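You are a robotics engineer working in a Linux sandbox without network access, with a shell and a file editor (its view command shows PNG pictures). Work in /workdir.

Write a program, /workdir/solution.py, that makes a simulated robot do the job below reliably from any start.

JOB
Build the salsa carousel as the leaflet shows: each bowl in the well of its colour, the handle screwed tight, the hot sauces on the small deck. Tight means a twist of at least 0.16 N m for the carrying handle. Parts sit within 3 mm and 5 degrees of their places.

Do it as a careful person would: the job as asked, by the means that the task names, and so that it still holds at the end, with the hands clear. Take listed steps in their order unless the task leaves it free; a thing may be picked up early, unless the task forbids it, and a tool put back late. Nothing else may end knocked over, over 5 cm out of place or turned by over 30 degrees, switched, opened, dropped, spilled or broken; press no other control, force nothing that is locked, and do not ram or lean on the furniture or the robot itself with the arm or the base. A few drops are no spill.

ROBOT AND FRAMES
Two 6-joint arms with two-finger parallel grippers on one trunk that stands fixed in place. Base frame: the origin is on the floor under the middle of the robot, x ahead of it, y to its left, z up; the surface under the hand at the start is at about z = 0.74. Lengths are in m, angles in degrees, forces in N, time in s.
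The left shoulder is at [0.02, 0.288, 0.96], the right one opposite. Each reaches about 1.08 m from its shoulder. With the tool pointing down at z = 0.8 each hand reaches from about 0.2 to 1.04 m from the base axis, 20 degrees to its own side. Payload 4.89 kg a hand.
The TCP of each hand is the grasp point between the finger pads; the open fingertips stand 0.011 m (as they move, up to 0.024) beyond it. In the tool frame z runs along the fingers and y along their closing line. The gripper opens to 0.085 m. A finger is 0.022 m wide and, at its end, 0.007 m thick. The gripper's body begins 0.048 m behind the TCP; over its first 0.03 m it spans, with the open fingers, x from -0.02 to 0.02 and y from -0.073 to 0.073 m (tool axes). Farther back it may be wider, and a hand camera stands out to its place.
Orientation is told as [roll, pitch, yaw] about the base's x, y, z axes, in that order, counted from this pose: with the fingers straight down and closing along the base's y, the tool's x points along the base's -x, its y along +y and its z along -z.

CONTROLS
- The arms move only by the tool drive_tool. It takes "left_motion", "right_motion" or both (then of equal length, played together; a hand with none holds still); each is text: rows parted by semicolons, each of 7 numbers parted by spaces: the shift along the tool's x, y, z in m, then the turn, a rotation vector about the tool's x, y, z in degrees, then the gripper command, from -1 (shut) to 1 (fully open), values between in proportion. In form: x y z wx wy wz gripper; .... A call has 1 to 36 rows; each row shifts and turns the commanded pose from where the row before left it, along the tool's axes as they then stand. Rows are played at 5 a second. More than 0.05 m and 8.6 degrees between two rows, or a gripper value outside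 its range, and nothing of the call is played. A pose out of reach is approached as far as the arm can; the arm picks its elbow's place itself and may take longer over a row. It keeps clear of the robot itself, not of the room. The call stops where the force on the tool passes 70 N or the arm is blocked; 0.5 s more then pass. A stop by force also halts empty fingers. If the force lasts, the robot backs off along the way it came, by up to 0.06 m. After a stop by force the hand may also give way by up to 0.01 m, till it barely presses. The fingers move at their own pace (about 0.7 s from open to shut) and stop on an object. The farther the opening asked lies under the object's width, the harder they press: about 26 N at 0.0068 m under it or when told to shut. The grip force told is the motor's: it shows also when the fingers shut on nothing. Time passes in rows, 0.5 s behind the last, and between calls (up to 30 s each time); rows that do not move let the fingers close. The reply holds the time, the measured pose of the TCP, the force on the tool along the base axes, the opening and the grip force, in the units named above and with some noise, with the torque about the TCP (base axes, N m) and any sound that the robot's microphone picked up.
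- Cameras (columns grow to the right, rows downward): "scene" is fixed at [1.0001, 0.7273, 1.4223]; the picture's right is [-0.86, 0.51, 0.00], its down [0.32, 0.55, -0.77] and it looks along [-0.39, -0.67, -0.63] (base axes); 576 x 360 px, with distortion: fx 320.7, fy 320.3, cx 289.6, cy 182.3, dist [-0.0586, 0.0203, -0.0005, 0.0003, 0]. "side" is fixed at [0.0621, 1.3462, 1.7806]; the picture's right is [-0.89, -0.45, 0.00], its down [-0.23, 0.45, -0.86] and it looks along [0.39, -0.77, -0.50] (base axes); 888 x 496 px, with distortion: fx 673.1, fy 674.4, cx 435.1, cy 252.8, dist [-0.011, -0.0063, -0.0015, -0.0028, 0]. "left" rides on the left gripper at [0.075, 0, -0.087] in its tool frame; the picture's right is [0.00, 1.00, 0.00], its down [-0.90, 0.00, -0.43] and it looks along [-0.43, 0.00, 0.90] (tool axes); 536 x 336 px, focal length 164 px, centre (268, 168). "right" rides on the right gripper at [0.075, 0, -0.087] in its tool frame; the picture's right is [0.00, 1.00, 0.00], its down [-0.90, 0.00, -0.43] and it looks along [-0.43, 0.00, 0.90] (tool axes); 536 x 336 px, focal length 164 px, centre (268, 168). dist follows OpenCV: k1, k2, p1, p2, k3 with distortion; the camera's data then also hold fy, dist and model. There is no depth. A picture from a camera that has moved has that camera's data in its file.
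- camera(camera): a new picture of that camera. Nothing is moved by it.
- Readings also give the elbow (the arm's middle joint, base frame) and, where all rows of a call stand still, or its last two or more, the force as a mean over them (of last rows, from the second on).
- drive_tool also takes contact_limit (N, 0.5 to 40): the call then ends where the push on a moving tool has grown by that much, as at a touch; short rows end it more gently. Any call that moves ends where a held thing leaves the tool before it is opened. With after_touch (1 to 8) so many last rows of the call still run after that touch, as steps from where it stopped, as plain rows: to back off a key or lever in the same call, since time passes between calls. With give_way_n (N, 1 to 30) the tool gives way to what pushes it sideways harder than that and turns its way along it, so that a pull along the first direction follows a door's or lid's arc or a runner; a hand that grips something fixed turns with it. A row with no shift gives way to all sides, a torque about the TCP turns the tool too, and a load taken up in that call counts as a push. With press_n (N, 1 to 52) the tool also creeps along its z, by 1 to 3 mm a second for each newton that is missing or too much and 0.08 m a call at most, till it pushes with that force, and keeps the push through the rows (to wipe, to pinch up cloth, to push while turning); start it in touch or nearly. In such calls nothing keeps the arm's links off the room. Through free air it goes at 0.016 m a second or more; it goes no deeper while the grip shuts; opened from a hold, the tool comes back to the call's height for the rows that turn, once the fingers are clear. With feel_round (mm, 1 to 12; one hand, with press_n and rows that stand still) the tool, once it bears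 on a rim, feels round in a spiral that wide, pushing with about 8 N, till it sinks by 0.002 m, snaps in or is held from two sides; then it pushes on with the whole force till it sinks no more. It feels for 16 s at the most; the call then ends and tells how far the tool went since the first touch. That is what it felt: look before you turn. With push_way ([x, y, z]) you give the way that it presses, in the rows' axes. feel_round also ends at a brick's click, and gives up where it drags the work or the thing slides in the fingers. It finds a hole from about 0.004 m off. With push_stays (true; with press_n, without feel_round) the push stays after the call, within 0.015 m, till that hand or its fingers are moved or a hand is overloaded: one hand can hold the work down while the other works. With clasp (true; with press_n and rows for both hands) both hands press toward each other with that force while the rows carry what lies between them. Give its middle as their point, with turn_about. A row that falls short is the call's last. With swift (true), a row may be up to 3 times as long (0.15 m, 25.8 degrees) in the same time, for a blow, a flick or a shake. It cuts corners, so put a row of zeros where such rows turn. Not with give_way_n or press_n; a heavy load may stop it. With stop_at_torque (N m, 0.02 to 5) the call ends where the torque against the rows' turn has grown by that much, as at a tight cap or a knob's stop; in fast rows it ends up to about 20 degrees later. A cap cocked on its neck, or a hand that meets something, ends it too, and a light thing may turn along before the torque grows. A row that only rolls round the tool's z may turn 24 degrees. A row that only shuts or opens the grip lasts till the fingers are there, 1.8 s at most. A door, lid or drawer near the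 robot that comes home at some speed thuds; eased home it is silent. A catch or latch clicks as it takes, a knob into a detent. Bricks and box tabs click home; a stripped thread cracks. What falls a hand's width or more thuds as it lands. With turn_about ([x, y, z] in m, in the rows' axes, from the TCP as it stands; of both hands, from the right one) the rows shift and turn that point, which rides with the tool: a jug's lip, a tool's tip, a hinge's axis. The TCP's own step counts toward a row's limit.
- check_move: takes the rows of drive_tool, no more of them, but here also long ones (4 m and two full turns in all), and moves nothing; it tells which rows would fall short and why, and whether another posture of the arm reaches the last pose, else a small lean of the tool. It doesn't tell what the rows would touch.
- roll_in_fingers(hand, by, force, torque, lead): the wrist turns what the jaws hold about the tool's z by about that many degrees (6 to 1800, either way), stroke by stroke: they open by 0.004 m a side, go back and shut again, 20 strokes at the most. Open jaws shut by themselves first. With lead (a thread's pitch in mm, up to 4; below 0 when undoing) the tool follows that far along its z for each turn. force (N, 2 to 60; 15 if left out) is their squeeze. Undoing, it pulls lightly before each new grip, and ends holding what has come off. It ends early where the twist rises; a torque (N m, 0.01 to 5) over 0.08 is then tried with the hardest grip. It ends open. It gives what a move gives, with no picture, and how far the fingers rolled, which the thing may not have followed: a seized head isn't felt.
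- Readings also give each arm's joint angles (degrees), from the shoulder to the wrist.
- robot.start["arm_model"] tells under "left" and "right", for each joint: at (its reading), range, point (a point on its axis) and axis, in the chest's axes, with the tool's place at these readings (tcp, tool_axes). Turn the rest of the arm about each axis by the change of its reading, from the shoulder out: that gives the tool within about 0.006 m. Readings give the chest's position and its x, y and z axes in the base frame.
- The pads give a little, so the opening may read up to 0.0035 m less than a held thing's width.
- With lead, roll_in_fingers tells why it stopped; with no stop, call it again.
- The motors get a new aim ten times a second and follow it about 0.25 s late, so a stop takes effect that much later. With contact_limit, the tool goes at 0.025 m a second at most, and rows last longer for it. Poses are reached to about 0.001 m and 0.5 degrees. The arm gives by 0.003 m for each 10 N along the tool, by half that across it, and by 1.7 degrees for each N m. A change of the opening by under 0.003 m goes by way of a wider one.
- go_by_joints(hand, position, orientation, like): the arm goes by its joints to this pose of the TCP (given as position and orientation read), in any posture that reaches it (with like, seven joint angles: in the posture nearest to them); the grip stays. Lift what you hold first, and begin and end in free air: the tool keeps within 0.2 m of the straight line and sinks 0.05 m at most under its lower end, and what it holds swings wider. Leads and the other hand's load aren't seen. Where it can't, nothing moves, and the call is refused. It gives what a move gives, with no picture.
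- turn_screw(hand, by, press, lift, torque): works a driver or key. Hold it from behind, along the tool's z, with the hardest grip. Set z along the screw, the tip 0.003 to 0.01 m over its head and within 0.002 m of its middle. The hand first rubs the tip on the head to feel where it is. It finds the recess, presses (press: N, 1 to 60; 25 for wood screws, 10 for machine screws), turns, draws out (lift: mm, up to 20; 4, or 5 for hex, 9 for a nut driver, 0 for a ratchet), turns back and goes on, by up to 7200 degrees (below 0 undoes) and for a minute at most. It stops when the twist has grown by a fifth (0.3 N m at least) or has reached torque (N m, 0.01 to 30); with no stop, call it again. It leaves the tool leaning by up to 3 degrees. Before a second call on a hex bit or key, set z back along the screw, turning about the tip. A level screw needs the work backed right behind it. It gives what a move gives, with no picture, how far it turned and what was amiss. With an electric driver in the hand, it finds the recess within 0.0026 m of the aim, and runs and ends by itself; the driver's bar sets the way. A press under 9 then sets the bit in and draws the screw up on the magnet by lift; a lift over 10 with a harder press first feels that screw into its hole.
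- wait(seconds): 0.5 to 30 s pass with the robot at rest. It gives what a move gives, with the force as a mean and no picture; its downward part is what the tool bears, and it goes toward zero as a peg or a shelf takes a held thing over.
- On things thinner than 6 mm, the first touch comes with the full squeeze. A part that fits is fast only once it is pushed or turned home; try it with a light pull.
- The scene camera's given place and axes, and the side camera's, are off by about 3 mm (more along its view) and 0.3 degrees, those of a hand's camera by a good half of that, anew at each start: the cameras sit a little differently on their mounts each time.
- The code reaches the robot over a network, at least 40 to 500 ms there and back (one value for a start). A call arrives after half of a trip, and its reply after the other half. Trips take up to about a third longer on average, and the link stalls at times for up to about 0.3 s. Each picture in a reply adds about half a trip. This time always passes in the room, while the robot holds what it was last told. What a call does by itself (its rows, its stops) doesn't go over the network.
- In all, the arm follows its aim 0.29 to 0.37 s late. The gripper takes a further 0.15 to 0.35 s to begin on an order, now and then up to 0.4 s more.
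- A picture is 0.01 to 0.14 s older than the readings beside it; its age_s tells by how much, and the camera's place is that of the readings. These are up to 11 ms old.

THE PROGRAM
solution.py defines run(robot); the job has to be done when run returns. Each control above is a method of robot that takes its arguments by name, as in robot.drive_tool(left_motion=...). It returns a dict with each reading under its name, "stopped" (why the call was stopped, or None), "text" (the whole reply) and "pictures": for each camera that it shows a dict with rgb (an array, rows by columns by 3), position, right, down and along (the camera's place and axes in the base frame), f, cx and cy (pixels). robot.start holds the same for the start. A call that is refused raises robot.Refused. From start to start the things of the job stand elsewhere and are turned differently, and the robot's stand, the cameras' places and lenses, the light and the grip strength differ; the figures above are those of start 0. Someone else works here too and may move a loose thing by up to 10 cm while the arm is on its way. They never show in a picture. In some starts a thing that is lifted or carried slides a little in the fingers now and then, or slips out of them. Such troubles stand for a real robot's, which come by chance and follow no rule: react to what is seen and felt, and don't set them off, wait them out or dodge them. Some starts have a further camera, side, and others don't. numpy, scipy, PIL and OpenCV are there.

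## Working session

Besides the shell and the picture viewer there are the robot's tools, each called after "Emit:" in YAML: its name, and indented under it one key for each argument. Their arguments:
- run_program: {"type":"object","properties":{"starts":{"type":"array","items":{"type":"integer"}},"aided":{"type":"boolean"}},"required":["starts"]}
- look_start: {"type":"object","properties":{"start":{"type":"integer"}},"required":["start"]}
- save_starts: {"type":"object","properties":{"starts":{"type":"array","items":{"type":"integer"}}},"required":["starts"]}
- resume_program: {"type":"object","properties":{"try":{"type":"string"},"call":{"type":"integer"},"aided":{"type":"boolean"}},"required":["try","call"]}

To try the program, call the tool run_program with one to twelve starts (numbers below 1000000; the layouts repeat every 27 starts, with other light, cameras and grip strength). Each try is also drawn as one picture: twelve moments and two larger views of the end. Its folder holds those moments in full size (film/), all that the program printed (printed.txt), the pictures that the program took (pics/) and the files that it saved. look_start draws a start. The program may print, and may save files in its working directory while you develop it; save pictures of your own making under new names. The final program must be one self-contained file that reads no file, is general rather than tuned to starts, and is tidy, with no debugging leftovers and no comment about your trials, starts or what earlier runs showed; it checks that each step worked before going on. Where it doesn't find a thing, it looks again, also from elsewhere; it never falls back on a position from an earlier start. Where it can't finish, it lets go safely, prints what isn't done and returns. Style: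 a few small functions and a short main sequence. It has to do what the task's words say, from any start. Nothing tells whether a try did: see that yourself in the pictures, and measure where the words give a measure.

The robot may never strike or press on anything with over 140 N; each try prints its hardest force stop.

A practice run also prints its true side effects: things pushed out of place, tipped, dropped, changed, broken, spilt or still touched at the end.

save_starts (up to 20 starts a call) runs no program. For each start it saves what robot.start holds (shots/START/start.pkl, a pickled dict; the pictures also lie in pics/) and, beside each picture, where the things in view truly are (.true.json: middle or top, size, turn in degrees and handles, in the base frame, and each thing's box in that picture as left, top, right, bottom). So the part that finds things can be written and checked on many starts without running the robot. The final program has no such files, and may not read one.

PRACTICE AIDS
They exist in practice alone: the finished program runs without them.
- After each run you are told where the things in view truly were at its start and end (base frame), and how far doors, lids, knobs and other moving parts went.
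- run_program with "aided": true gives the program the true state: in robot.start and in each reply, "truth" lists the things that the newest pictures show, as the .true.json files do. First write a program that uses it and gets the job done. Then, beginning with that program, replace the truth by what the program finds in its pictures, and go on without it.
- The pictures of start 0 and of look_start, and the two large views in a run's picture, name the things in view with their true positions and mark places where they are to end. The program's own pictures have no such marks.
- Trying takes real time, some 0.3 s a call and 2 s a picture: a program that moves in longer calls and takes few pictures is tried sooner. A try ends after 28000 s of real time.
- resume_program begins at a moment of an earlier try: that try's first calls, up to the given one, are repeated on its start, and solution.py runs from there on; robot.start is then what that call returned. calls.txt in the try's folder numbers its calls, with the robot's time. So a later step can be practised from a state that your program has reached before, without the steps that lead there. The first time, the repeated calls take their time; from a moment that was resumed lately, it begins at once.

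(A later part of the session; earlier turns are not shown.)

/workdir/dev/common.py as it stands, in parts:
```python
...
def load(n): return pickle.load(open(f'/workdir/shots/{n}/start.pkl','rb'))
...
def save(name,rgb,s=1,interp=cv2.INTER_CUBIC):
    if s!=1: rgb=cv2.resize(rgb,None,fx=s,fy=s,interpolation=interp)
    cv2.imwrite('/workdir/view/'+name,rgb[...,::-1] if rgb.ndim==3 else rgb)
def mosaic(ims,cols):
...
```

View /workdir/view/a.png

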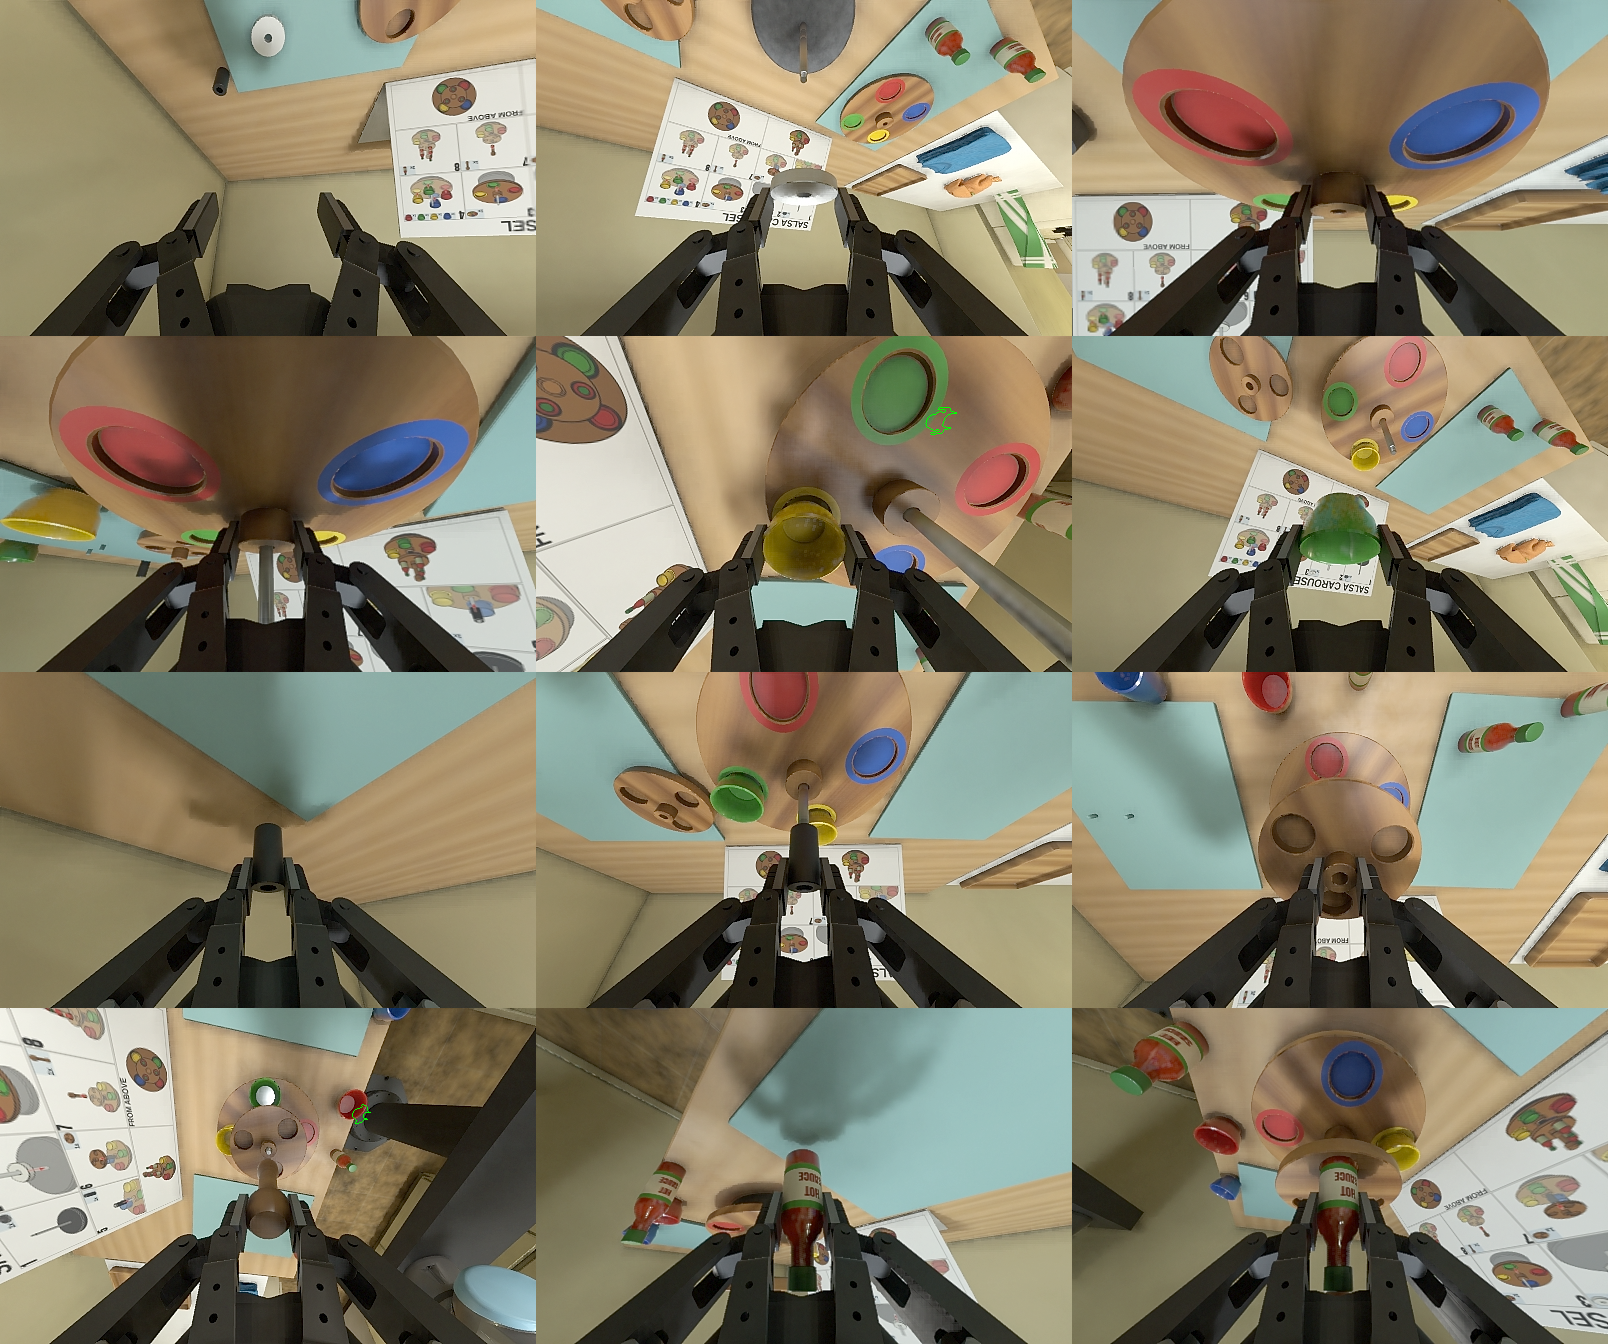

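View /workdir/view/b.png

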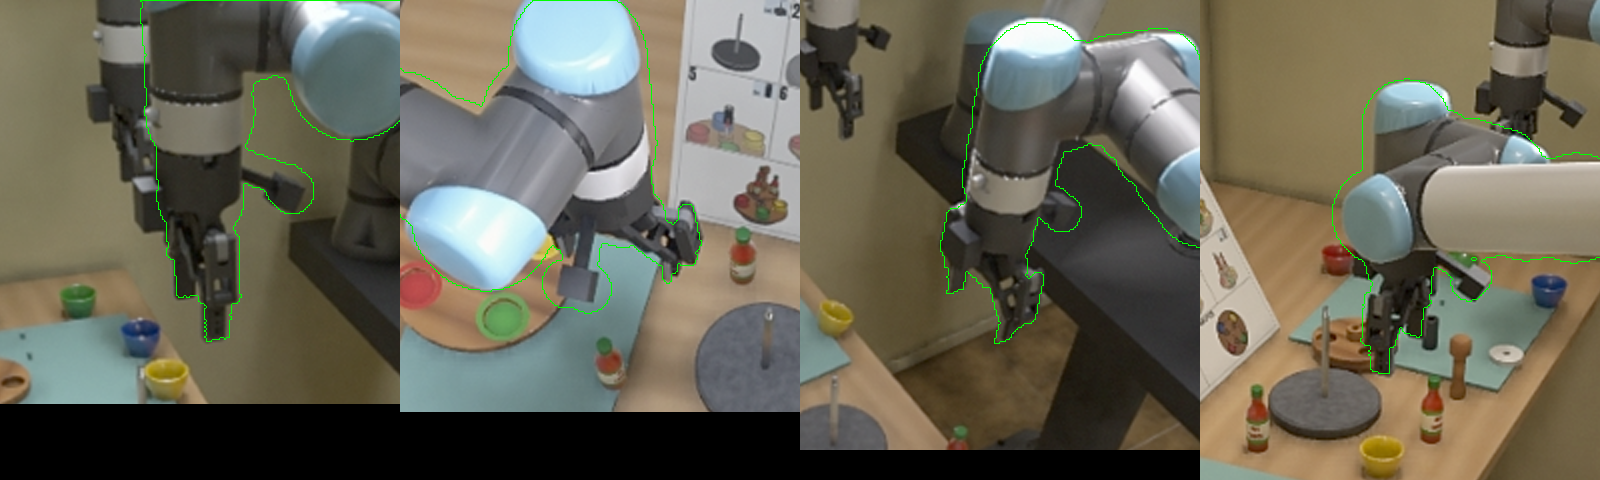

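```bash
cd /workdir && ls -la && cat src/10_shapes.py && cat src/20_body.py
```

```text
total 48
drwxr-xr-x  9 agent agent 4096 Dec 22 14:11 .
drwxr-xr-x 22 root  root  4096 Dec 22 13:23 ..
drwxr-xr-x  2 agent agent 4096 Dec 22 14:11 dev
drwxr-xr-x  2 agent agent 4096 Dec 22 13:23 pics
drwxr-xr-x 22 agent agent 4096 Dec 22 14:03 runs
drwxr-xr-x 29 agent agent 4096 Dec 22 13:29 shots
-rw-r--r--  1 agent agent 6114 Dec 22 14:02 solution.py
drwxr-xr-x  2 agent agent 4096 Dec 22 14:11 src
drwxr-xr-x  3 agent agent 4096 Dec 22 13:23 start0
drwxr-xr-x  2 agent agent 4096 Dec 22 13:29 view
"""Builds the salsa carousel in the leaflet's order.

Every part is a solid of revolution. Its outline serves to find it in the hand cameras' pictures,
to measure how it lies in the fingers, and to keep the arms clear of it.
"""
import itertools
from dataclasses import dataclass, field, replace
from functools import cached_property, lru_cache

import cv2
import numpy as np
from scipy.optimize import least_squares
from scipy.spatial.transform import Rotation

MM = 0.001
TABLE = 0.74
BOARD = 0.01
UP = np.array([0.0, 0.0, 1.0])
FINGERS_DOWN = np.diag([-1.0, 1.0, -1.0])


class Trouble(Exception):
    """A step did not work."""


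# ---------------------------------------------------------------- poses

def frame(position=(0, 0, 0), axes=np.eye(3)):
    pose = np.eye(4)
    pose[:3, :3], pose[:3, 3] = axes, position
    return pose


def turn(order, degrees):
    return Rotation.from_euler(order, degrees, degrees=True).as_matrix()


def outward(pose, points):
    return np.asarray(points) @ pose[:3, :3].T + pose[:3, 3]


def inward(pose, points):
    return (np.asarray(points) - pose[:3, 3]) @ pose[:3, :3]


def shifted(pose, step):
    return frame(pose[:3, 3] + step, pose[:3, :3])


def length(vectors):
    return np.linalg.norm(vectors, axis=-1)


def unit(vectors):
    return vectors / np.maximum(length(vectors), 1e-9)[..., None]


def compass(degrees):
    angle = np.radians(degrees)
    return np.stack([np.cos(angle), np.sin(angle), 0 * angle], -1)


def bearing(vector):
    return np.degrees(np.arctan2(vector[1], vector[0]))


def lean(pose):
    return np.degrees(np.arccos(np.clip(pose[2, 2], -1, 1)))


def wrapped(degrees):
    return (degrees + 180) % 360 - 180


# ---------------------------------------------------------------- the parts

@dataclass(eq=False)
class Kind:
    """A kind of part; all its measures are in mm."""
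    name: str
    outline: list                               # (radius, height), from the underside out, up and in again
    colours: list                               # (colour, from height, to height)
    grips: list                                 # (width, height of the fingers' lowest corner)
    stripes: list = field(default_factory=list)  # (radius, height) of printed borders
    wells: dict = field(default_factory=dict)   # name: bearing
    well_circle: float = 0
    well_outline: list = field(default_factory=list)

    @cached_property
    def radius(self):
        return max(r for r, _ in self.outline) * MM

    @cached_property
    def height(self):
        return max(z for _, z in self.outline) * MM

    @cached_property
    def distances(self):
        """Signed distance from the outline, on a half-millimetre grid with a border of 20 mm."""
        solid = np.zeros((int(self.height * 2000) + 81, int(self.radius * 2000) + 41), np.uint8)
        cv2.fillPoly(solid, [np.int32(np.array(self.outline) * 2 + (0, 40))], 1)
        outside, inside = (cv2.distanceTransform(s, cv2.DIST_L2, 5) for s in (1 - solid, solid))
        return (outside - np.maximum(inside - 1, 0)) / 2000

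    def seat(self, well):
        return (compass(self.wells[well]) * self.well_circle + UP * self.well_outline[-1][1]) * MM


def bowl(colour):
    return Kind(f"{colour} bowl", [(0, 0), (19, 0), (20, 6), (26.5, 20), (29, 36), (27, 36), (24.5, 21),
                                   (17, 6), (0, 4)], [(colour, 8, 34)], [(57, 16)])


FOOT = Kind("foot", [(0, 0), (80, 0), (80, 24), (4.7, 24), (4.7, 152), (3.8, 153), (3.8, 167), (0, 167)],
            [("slate", 24, 24)], [(9.4, 110)])
RING = Kind("bearing ring", [(5.5, 0), (25, 0), (25, 10), (5.5, 10), (5.5, 0)], [("white", 10, 10)], [(50, 2)])
LARGE_DECK = Kind("large deck", [(5.5, 0), (110, 0), (110, 14), (20, 14), (20, 36), (5.5, 36), (5.5, 0)],
                  [("wood", 14, 14)], [(40, 16)], [], {"yellow": 45, "blue": 135, "red": 225, "green": 315},
                  78, [(30, 14), (22, 14), (22, 8), (0, 8)])
BOWLS = {colour: bowl(colour) for colour in ("blue", "yellow", "green", "red")}
SPACER = Kind("spacer tube", [(5.5, 0), (12, 0), (12, 50), (5.5, 50), (5.5, 0)], [("black", 5, 45)], [(24, 22)])
SMALL_DECK = Kind("small deck", [(5.5, 0), (65, 0), (65, 14), (12.5, 14), (12.5, 34), (5.5, 34), (5.5, 0)],
                  [("wood", 14, 14)], [(25, 16.5)], [], {"first": 30, "second": 150, "third": 270},
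                  43, [(20, 14), (16, 14), (16, 4), (0, 4)])
HANDLE = Kind("carrying handle", [(0, 0), (11.5, 0), (11.5, 18), (8.5, 25), (8.5, 66), (15.7, 74), (15.7, 91),
                                  (11, 97), (0, 97)], [("brown", 5, 92)], [(31.5, 68)])
BOTTLE = Kind("hot sauce", [(0, 0), (14.5, 0), (15, 16), (14.8, 54), (12.5, 63), (6.2, 73), (6.2, 84), (8, 84),
                            (8, 96), (0, 96)], [("red", 6, 10), ("red", 56, 76), ("green", 88, 94)], [(30, 30)],
              [(15, 16), (15, 21), (15, 47), (15, 52)])


@dataclass(eq=False)
class Part:
    """A part and its pose: the origin lies in the middle of its underside, z runs along its axis."""
    kind: Kind
    pose: np.ndarray = None
    built_in: bool = False

    @property
    def base(self):
        return self.pose[:3, 3]

    @property
    def middle(self):
        return outward(self.pose, UP * self.kind.height / 2)

    def distance(self, points):
        local, grid = inward(self.pose, points), self.kind.distances
        row, column = local[..., 2] * 2000 + 40.5, np.hypot(local[..., 0], local[..., 1]) * 2000 + 0.5
        near_row, near_column = np.clip(row, 0, grid.shape[0] - 1), np.minimum(column, grid.shape[1] - 1)
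        beyond = np.hypot(row - near_row, column - near_column) / 2000
        return grid[near_row.astype(int), near_column.astype(int)] + beyond


def circle(radius, height):
    """Points on a circle round z, with their radial directions and their tangents."""
    radial = compass(np.linspace(0, 360, int(np.clip(radius / MM * 1.3, 12, 48)), endpoint=False))
    return radial * radius + UP * height, radial, np.cross(UP, radial)


def revolved_edges(outline, eye, stripes=()):
    """Yields (points, tangents) of the creases, stripes and silhouette that face the eye."""
    corners = np.array(outline) * MM
    ways = unit(np.diff(corners, axis=0))
    for (radius, height), before, after in zip(corners[1:], ways, ways[1:]):
        points, radial, tangents = circle(radius, height)
        one, other = (((radial * way[1] - UP * way[0]) * (eye - points)).sum(1) > 0 for way in (before, after))
        shown = one | other if before @ after < 0.4 else one ^ other
        yield points[shown], tangents[shown]
    for radius, height in np.reshape(stripes, (-1, 2)) * MM:
        points, radial, tangents = circle(radius, height)
        shown = (radial * unit(eye - points)).sum(1) > 0.3
        yield points[shown], tangents[shown]
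    for start, end, way in zip(corners, corners[1:], ways):
        count = int(length(end - start) / 0.005 + 0.5)
        if way[1] < 0.2 or not count:
            continue
        cosine = (start[0] + way[0] / way[1] * (eye[2] - start[1])) / max(length(eye[:2]), 1e-6)
        along = start + np.outer((np.arange(count) + 0.5) / count, end - start)
        for side in (-1, 1) if abs(cosine) < 0.95 else ():
            radial = compass(bearing(eye) + side * np.degrees(np.arccos(cosine)))
            yield along @ np.array([radial, UP]), np.tile(radial * way[0] + UP * way[1], (count, 1))


def edges(part, eye):
    """Points and tangents, in the part's frame, of the edges that it shows to an eye."""
    kind, eye = part.kind, inward(part.pose, eye)
    found = list(revolved_edges(kind.outline, eye, kind.stripes))
    for well in kind.wells:
        middle = kind.seat(well) * (1, 1, 0)
        for radius, height in kind.well_outline[0 if well in BOWLS else 1:2]:
            points, _, tangents = circle(radius * MM, height * MM)
            found.append((points + middle, tangents))
    return tuple(np.concatenate(column) for column in zip(*found))


def hidden(points, eye, parts):
    """Which of the points lie behind one of the parts, seen from the eye."""
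    rays, blocked = unit(eye - points), np.zeros(len(points), bool)
    for part in parts:
        offset = part.middle - points
        nearest = np.maximum((offset * rays).sum(1), 0)[:, None] * rays
        near = length(offset - nearest) < np.hypot(part.kind.radius, part.kind.height / 2)
        if near.any():
            steps = np.cumsum(np.linspace(1.2, 7, 45))[:, None, None] * MM
            blocked[near] |= (part.distance(points[near] + steps * rays[near]) < -0.7 * MM).any(0)
    return blocked


# ---------------------------------------------------------------- the robot's body

def fingertip(width):
    """How far the fingertips stand beyond the TCP at this opening."""
    return np.sqrt(0.05715 ** 2 - (width / 2 - 0.005) ** 2) - 0.0321


def beads(start, end, radius):
    """Balls (x, y, z, radius) that fill a rounded bar."""
    count = int(length(np.subtract(end, start)) / radius) + 2
    return np.c_[np.linspace(start, end, count), np.full(count, radius)]


@lru_cache(None)
def hand_balls(opening_mm):
    """The gripper with its camera as balls in the tool frame."""
    half, tip = opening_mm / 2, fingertip(opening_mm * MM) / MM
    knuckle = (55 + half / 5, -64 - half / 1.8)
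    links = [((half + 3.7, tip - 3.5), (half + 3.7, tip - 35), 3.9, (-7.5, 0, 7.5)),
             ((half + 7, tip - 22), (half + 8, tip - 45), 6.5, (-5, 5)),
             ((half + 8, tip - 43), (half + 25, tip - 51), 7, (-6, 6)),
             ((half + 8, tip - 45), (13, -77), 6.5, (-13, 0, 13)),
             ((half + 25, tip - 51), knuckle, 7, (-7, 7))]
    bars = [((x, side * a[0], a[1]), (x, side * b[0], b[1]), radius)
            for a, b, radius, across in links for x in across for side in (-1, 1)]
    bars += [((x, -14, -55), (x, 14, -55), 7) for x in (-12, 0, 12)]
    bars += [((0, -25, -78), (0, 25, -78), 22), ((0, 0, -103), (0, 0, -150), 38),
             ((40, 0, -125), (75, 0, -110), 14), ((82, -8, -101), (82, 8, -101), 19)]
    return np.concatenate([beads(*bar) for bar in bars]) * MM


def posture(side, position, axes):
    """For tool poses: the arm's links as balls, and whether the joints can take each pose."""
    inner = 1 if side == "right" else -1
    shoulder = np.array([0.06, -0.42 * inner, 0.96])
    wrist = position - 0.242 * axes[..., 2]
    out = wrist - shoulder
    swing = np.arctan2(out[..., 1], out[..., 0]) - inner * np.arcsin(np.minimum(0.127 / length(out[..., :2]), 1))
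    across = compass(np.degrees(swing) + 90)
    ahead = unit(np.cross(axes[..., 2], across))
    forearm_end = wrist - 0.1 * ahead - 0.127 * inner * across
    stretch = length(forearm_end - shoulder)
    roll = np.degrees(np.arctan2((ahead * axes[..., 1]).sum(-1), -(ahead * axes[..., 0]).sum(-1)))
    able = (stretch > 0.27) & (stretch < 0.803) & (abs(roll) < 165) & (abs((across * axes[..., 2]).sum(-1)) < 0.9)
    chord = unit(forearm_end - shoulder)
    elbow = (shoulder + chord * (stretch / 2 + 0.0135 / stretch)[..., None] + np.cross(chord, across)
             * np.sqrt(np.maximum(0.425 ** 2 - (stretch / 2 + 0.0135 / stretch) ** 2, 0))[..., None])
    bars = [(wrist + 0.07 * axes[..., 2], wrist - 0.02 * axes[..., 2], 4), (wrist, wrist - 0.12 * ahead, 4),
            (wrist - 0.1 * ahead, forearm_end - 0.025 * inner * across, 5), (forearm_end, elbow, 9)]
    centres = np.concatenate([np.linspace(a, b, count, axis=-2) for a, b, count in bars], -2)
    return np.concatenate([centres, np.full_like(centres[..., :1], 0.045)], -1), able, roll
```

```bash
cd /workdir && ls dev view runs && cat dev/common.py dev/calib.py dev/base1.py dev/mech.py
```

```text
dev:
base0.py
base1.py
calib.py
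common.py
fk.py
geo.py
mech.py
ortho0.py
t_body.py

runs:
003_start1
004_start1
005_start2
006_start2
007_start28
007_start30
007_start32
007_start35
007_start36
007_start37
007_start40
007_start44
007_start45
007_start46
007_start49
007_start51
008_start11
009_start11
010_start11
011_start11

view:
a.png
b.png
import pickle, json, glob, numpy as np, cv2
def load(n): return pickle.load(open(f'/workdir/shots/{n}/start.pkl','rb'))
def truth(n):
    out={}
    for f in glob.glob(f'/workdir/shots/{n}/pics/*.true.json'):
        for t in json.load(open(f))['things']:
            out[(t['name'],tuple(t['centre']))]=t
    return list(out.values())
def save(name,rgb,s=1,interp=cv2.INTER_CUBIC):
    if s!=1: rgb=cv2.resize(rgb,None,fx=s,fy=s,interpolation=interp)
    cv2.imwrite('/workdir/view/'+name,rgb[...,::-1] if rgb.ndim==3 else rgb)
def mosaic(ims,cols):
    h=max(i.shape[0] for i in ims); w=max(i.shape[1] for i in ims)
    rows=(len(ims)+cols-1)//cols
    M=np.zeros((rows*h,cols*w,3),np.uint8)
    for k,i in enumerate(ims):
        if i.ndim==2: i=np.dstack([i]*3)
        M[k//cols*h:k//cols*h+i.shape[0],k%cols*w:k%cols*w+i.shape[1]]=i
    return M
from common import *
from scipy.spatial.transform import Rotation as Rot
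from scipy.optimize import least_squares
import itertools
def axes(p):
    A=np.array([p['right'],p['down'],p['along']]).T
    u,_,v=np.linalg.svd(A); return u@v
def gmask():
    m=np.full((336,536),255,np.uint8)
    cv2.fillPoly(m,[np.array([[0,336],[95,235],[145,222],[190,182],[220,184],[220,225],[205,262],[331,262],[316,225],[316,184],[346,182],[391,222],[441,235],[536,336]])],0)
    return m
def feats(p):
    g=cv2.cvtColor(p['rgb'],cv2.COLOR_RGB2GRAY)
    k,d=cv2.SIFT_create(contrastThreshold=0.015,enable_precise_upscale=True).detectAndCompute(g,gmask())
    uv=np.array([q.pt for q in k])
    return uv,d
def calibrate(S,off=0.0,verbose=True,free=False):
    F=[feats(p) for p in S]; M=[]
    for i,j in itertools.combinations(range(len(S)),2):
        for a,b in cv2.BFMatcher().knnMatch(F[i][1],F[j][1],k=2):
            if a.distance<0.75*b.distance: M.append((i,j,*F[i][0][a.queryIdx],*F[j][0][a.trainIdx]))
    M=np.array(M); I=M[:,0].astype(int); J=M[:,1].astype(int)
    A=np.array([axes(p) for p in S]); P=np.array([p['position'] for p in S])
    def res(x,sel):
        A2=A@Rot.from_rotvec(x[3:6]).as_matrix(); P2=P+A@x[:3]
        def ray(k,uv):
            q=(uv+off-[268,168])/(164.1*(1+x[6])); q=q*(1+x[7]*(q**2).sum(1))[:,None]
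            d=np.c_[q,np.ones(len(uv))]; d=np.einsum('nij,nj->ni',A2[k],d); return d/np.linalg.norm(d,axis=1)[:,None]
        a=ray(I[sel],M[sel,2:4]); b=ray(J[sel],M[sel,4:6]); t=P2[J[sel]]-P2[I[sel]]
        return (np.cross(a,b)*t).sum(1)/np.sqrt((np.cross(t,a)**2).sum(1)+(np.cross(t,b)**2).sum(1)+1e-12)*164
    x=np.zeros(8); sel=np.abs(res(x,slice(None)))<3
    sig=np.array([.002,.002,.003,.003,.003,.003]+([.05,.05] if free else [1e-6,1e-6]))
    r=least_squares(lambda x:np.r_[res(x,sel)/0.3,x/sig*.5],x,loss='cauchy',x_scale=sig)
    e=res(r.x,sel); cov=np.linalg.inv(r.jac.T@r.jac)
    if verbose: print(len(M),sel.sum(),'mad %.2f -> %.2f'%(np.median(np.abs(res(x,sel))),np.median(np.abs(e))),np.round(r.x[:3]*1000,2),np.round(np.degrees(r.x[3:6]),2),np.round(r.x[6:],4),'sd',np.round(np.sqrt(np.diag(cov))[:3]*1000,2))
    return r.x
if __name__=='__main__':
    S=pickle.load(open('../runs/004_start1/shots.pkl','rb'))+pickle.load(open('../runs/003_start1/shots.pkl','rb'))
    S=[s for s in S if s['cam']=='right']
    for off in (0,0.5):
        calibrate(S,off); calibrate(S,off,free=True)
    calibrate(S[:12],0.5); calibrate(S[12:],0.5)
import numpy as np, cv2, pickle, time
from scipy.spatial.transform import Rotation as Rot
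DOWN=np.diag([-1.,1.,-1.])
def axes(rpy): return Rot.from_euler('xyz',rpy,degrees=True).as_matrix()@DOWN
class Bot:
    def __init__(s,robot):
        s.robot=robot; s.r=robot.start; s.g={h:min(1,2*s.r[h+'_width']/0.085-1) if s.r[h+'_grip_force']<3 else -1 for h in('left','right')}; s.shots=[]
        s.aim={h:s.pose(h) for h in s.g}; s.quiet=False
    def pose(s,h): return np.r_[s.r[h+'_position'],s.r[h+'_orientation']]
    def move(s,step=0.04,ang=8.0,hold=0,opts={},**goals):
        goals={h:np.array(g,float) for h,g in goals.items()}
        n=int(max(1,*[np.ceil(max(np.linalg.norm((g-s.aim[h])[:3])/step,np.linalg.norm((g-s.aim[h])[3:])/ang)) for h,g in goals.items()]))
        rows={}
        for h,g in goals.items():
            P=np.linspace(s.aim[h],g,n+1); R=axes(P[:,3:])
            rows[h]=[[*(R[i].T@(P[i+1,:3]-P[i,:3])),*Rot.from_matrix(R[i].T@R[i+1]).as_rotvec(degrees=True),s.g[h]] for i in range(n)]+[[0]*6+[s.g[h]]]*hold
        for i in range(0,n+hold,36):
            s.r=s.robot.drive_tool(**{h+'_motion':'; '.join(' '.join('%.6f'%v for v in r) for r in rows[h][i:i+36]) for h in rows},**opts)
            if s.r['stopped']: print('  stopped:',s.r['stopped'][:70]); break
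        for h,g in goals.items():
            s.aim[h]=g; s.show(h)
            if s.r['stopped'] or 'press_n' in opts:
                p=s.pose(h); p[5]=g[5]+(p[5]-g[5]+180)%360-180; s.aim[h]=p
    def by(s,h,d,**k): s.move(**{h:s.aim[h]+np.r_[d,np.zeros(6-len(d))]},**k)
    def grip(s,h,w):
        s.g[h]=float(np.clip(2*w/0.085-1,-1,1)); s.move(**{h:s.aim[h]})
    def show(s,h):
        if s.quiet: return
        r=s.r; np.set_printoptions(suppress=True)
        extra={k:v for k,v in r.items() if k not in('stopped','text','clock','truth','pictures','chest position','chest axes') and not k.split('_',1)[-1] in('position','orientation','ft_force','ft_torque','width','grip_force','joint angles','elbow','mean force') and 'joints allow' not in k and 'stopped' not in k}
        print(h[0],'t=%.1f'%r['clock'],r[h+'_position'],'err',np.round((s.pose(h)-s.aim[h])*[1000,1000,1000,1,1,1],1).tolist(),'F',r.get(h+'_mean force',r[h+'_ft_force']),'T',r[h+'_ft_torque'],'w',r[h+'_width'],r[h+'_grip_force'],extra or '')
    def true(s,name): return [t for t in s.r['truth'] if name in t['name']]
    def shot(s,c):
        r=s.robot.camera(camera=c); p=dict(r['pictures'][c]); p['cam']=c
        p['read']={k:v for k,v in s.r.items() if k not in('pictures','text','truth','arm_model')}; p['truth']=r.get('truth'); s.shots.append(p)
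        if 'truth' in r: s.r['truth']=r['truth']
        return p
    def dump(s): pickle.dump(s.shots,open('shots.pkl','wb'))
def tip(w): return 0.011+np.sqrt(0.05715**2-(w/2-0.005)**2)-0.0431
def tool(base,w,low,tilt,yaw):
    t=np.radians(tilt); f=np.array([np.cos(np.radians(yaw)),np.sin(np.radians(yaw))])
    return np.r_[np.array(base[:2])-f*0.01*np.sin(t),base[2]+low+tip(w)*np.cos(t)+0.011*abs(np.sin(t)),0,-tilt,yaw]
def up(g,z): g=g.copy(); g[2]=z; return g
def base(t): return np.r_[t['centre'][:2],t['foot_top_z'][0]]
def rep(b,h,name):
    b.shot(h); print('   TRUE',[(t['centre'],t['tilt'],t['foot_top_z'],t['yaw']) for t in b.true(name)])
def pick(b,h,name,w,low,tilt,yaw,k=0,near=None):
    print('PICK',name); b.quiet=True
    b.shot('scene'); T=b.true(name)
    if not T: b.shot('side'); T=b.true(name)
    T=[t for t in T if t['foot_top_z'][0]<0.76]
    p=base(T[0]); b.g[h]=min(1,2*(w+0.025)/0.085-1)
    for i in range(2):
        b.move(**{h:up(tool(p,w,low,tilt,yaw),1.02-0.1*i)}); b.shot(h); p=min([base(t) for t in b.true(name)],key=lambda q:np.linalg.norm(q-p))
    g=tool(p,w,low,tilt,yaw); b.move(**{h:up(g,g[2]+0.04)}); settle(b,h,up(g,g[2]+0.035)); b.quiet=False
    b.by(h,[0,0,g[2]-b.pose(h)[2]],opts=dict(contact_limit=4)); b.grip(h,0); b.by(h,[0,0,0.03],step=0.008,hold=4); rep(b,h,name)
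    q=min([base(t) for t in b.true(name)],key=lambda q:np.linalg.norm(q-p)); off=q-b.pose(h)[:3]
    b.quiet=True; b.move(**{h:up(g,1.06)},step=0.02); b.quiet=False
    return off,yaw,tilt
def settle(b,h,g):
    for i in range(6):
        d=g[:3]-b.pose(h)[:3]
        if np.linalg.norm(d[:2])<0.0006 and abs(d[2])<0.002: break
        b.by(h,d*0.8)
def place(b,h,name,held,at,mouth,yaw,w,release=True):
    off,y0,tilt=held; off=Rot.from_euler('z',yaw-y0,degrees=True).apply(off); b.quiet=True
    g=np.r_[at()-off,0,-tilt,yaw]; b.move(**{h:up(g,1.06)},step=0.025); b.shot(h)
    g=np.r_[at()-off,0,-tilt,yaw]
    b.move(**{h:up(g,mouth-off[2]+0.012)},step=0.02); settle(b,h,up(g,mouth-off[2]+0.005)); b.quiet=False; rep(b,h,name); print('   want',at())
    b.by(h,[0,0,g[2]-0.006-b.pose(h)[2]],step=0.005,opts=dict(contact_limit=4)); b.by(h,[0,0,0],hold=3); rep(b,h,name)
    if release:
        b.quiet=True; b.grip(h,w+0.016); 
        if tilt: b.by(h,-axes(b.aim[h][3:])[:,2]*0.04,step=0.01)
        else: b.by(h,[0,0,0.04],step=0.01)
        rep(b,h,name); b.move(**{h:up(b.aim[h],1.04)})
```

View /workdir/start0/pics/000_scene.png

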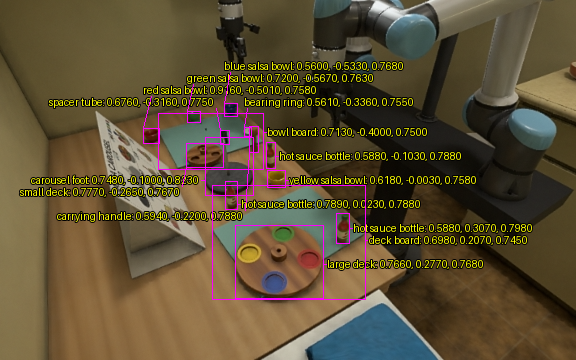

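```bash
cd /workdir/dev && cat > t1.py <<'EOF'
from common import *
S=pickle.load(open('../runs/007_start28/shots.pkl','rb'))
print(len(S), S[0].keys())
print(S[0]['read'].keys())
for s in S: print(s['cam'],np.round(s['read'][s['cam']+'_position'],2),s['read'][s['cam']+'_orientation'], s.get('age_s'))
save('a.png',mosaic([s['rgb'] for s in S[:12]],3))
import pprint; pprint.pprint(S[0]['truth'][:4])
EOF
python3 t1.py
```

```text
28 dict_keys(['position', 'right', 'down', 'along', 'f', 'cx', 'cy', 'age_s', 'rgb', 'cam', 'read', 'truth'])
dict_keys(['stopped', 'clock', 'left_position', 'left_orientation', 'left_ft_force', 'left_ft_torque', 'left_width', 'left_grip_force', 'left_joint angles', 'left_elbow', 'right_position', 'right_orientation', 'right_ft_force', 'right_ft_torque', 'right_width', 'right_grip_force', 'right_joint angles', 'right_elbow', "left joints allow a turn about the tool's z of", "right joints allow a turn about the tool's z of", 'chest position', 'chest axes'])
right [ 0.55 -0.48  0.99] [-0.1, 10.0, 0.0] 0.015
left [ 0.55 -0.03  0.99] [0.0, 9.9, 0.0] 0.02
right [ 0.68 -0.48  0.99] [-0.2, 0.0, 0.0] 0.026
left [ 0.68 -0.03  0.99] [-0.1, 0.1, -0.1] 0.03
right [ 0.8  -0.48  0.99] [0.0, -24.9, -0.1] 0.033
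left [ 0.8  -0.03  0.99] [0.3, -24.8, -0.3] 0.05
right [ 0.76 -0.48  0.99] [0.0, -0.1, 89.7] 0.045
left [ 0.76 -0.03  0.99] [0.0, 0.2, 90.1] 0.039
right [ 0.55 -0.48  0.99] [-0.1, -0.1, 90.2] 0.027
left [ 0.55 -0.03  0.99] [-0.1, 0.2, 90.0] 0.051
right [ 0.55 -0.33  0.99] [0.0, 0.0, 90.2] 0.03
left [0.55 0.12 0.99] [0.0, 0.2, 90.0] 0.048
right [ 0.76 -0.33  0.99] [0.0, -0.1, 90.2] 0.036
left [0.76 0.12 0.99] [0.1, 0.2, 90.0] 0.041
right [ 0.8  -0.22  0.99] [-0.1, -24.9, -0.1] 0.038
left [0.8  0.23 0.99] [0.2, -25.1, -0.1] 0.026
right [ 0.68 -0.18  0.99] [-0.1, 0.0, -0.1] 0.021
left [0.68 0.27 0.99] [0.0, -0.2, -0.1] 0.049
right [ 0.55 -0.1   0.99] [-0.1, 10.0, -0.1] 0.041
left [0.55 0.35 0.99] [-0.1, 10.0, 0.0] 0.043
right [ 0.55 -0.18  0.99] [-0.1, -0.1, -89.9] 0.03
left [0.55 0.27 0.99] [-0.1, 0.0, -89.9] 0.021
right [ 0.76 -0.18  0.99] [-0.2, -0.1, -89.8] 0.036
left [0.76 0.27 0.99] [-0.1, 0.0, -89.9] 0.03
right [ 0.76 -0.03  0.99] [-0.1, -0.2, -89.8] 0.029
left [0.76 0.42 0.99] [-0.1, 0.0, -89.9] 0.027
right [ 0.55 -0.03  0.99] [0.0, -0.1, -89.8] 0.028
left [0.55 0.42 0.99] [0.0, 0.0, -89.9] 0.023
[{'centre': [0.638, -0.108, 0.823],
  'foot_top_z': [0.74, 0.907],
  'name': 'carousel foot',
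  'size': [0.16, 0.16, 0.167],
  'tilt': 0,
  'yaw': -89.0},
 {'centre': [0.862, -0.517, 0.745],
  'foot_top_z': [0.74, 0.75],
  'name': 'bearing ring',
  'size': [0.05, 0.05, 0.01],
  'tilt': 0,
  'yaw': -39.0},
 {'centre': [0.654, 0.286, 0.768],
  'foot_top_z': [0.75, 0.786],
  'name': 'large deck',
  'size': [0.22, 0.22, 0.036],
  'tilt': 0,
  'yaw': -112.0},
 {'centre': [0.415, -0.531, 0.751],
  'foot_top_z': [0.735, 0.767],
  'name': 'spacer tube',
  'size': [0.024, 0.024, 0.05],
  'tilt': 90,
  'yaw': 87.0}]
```

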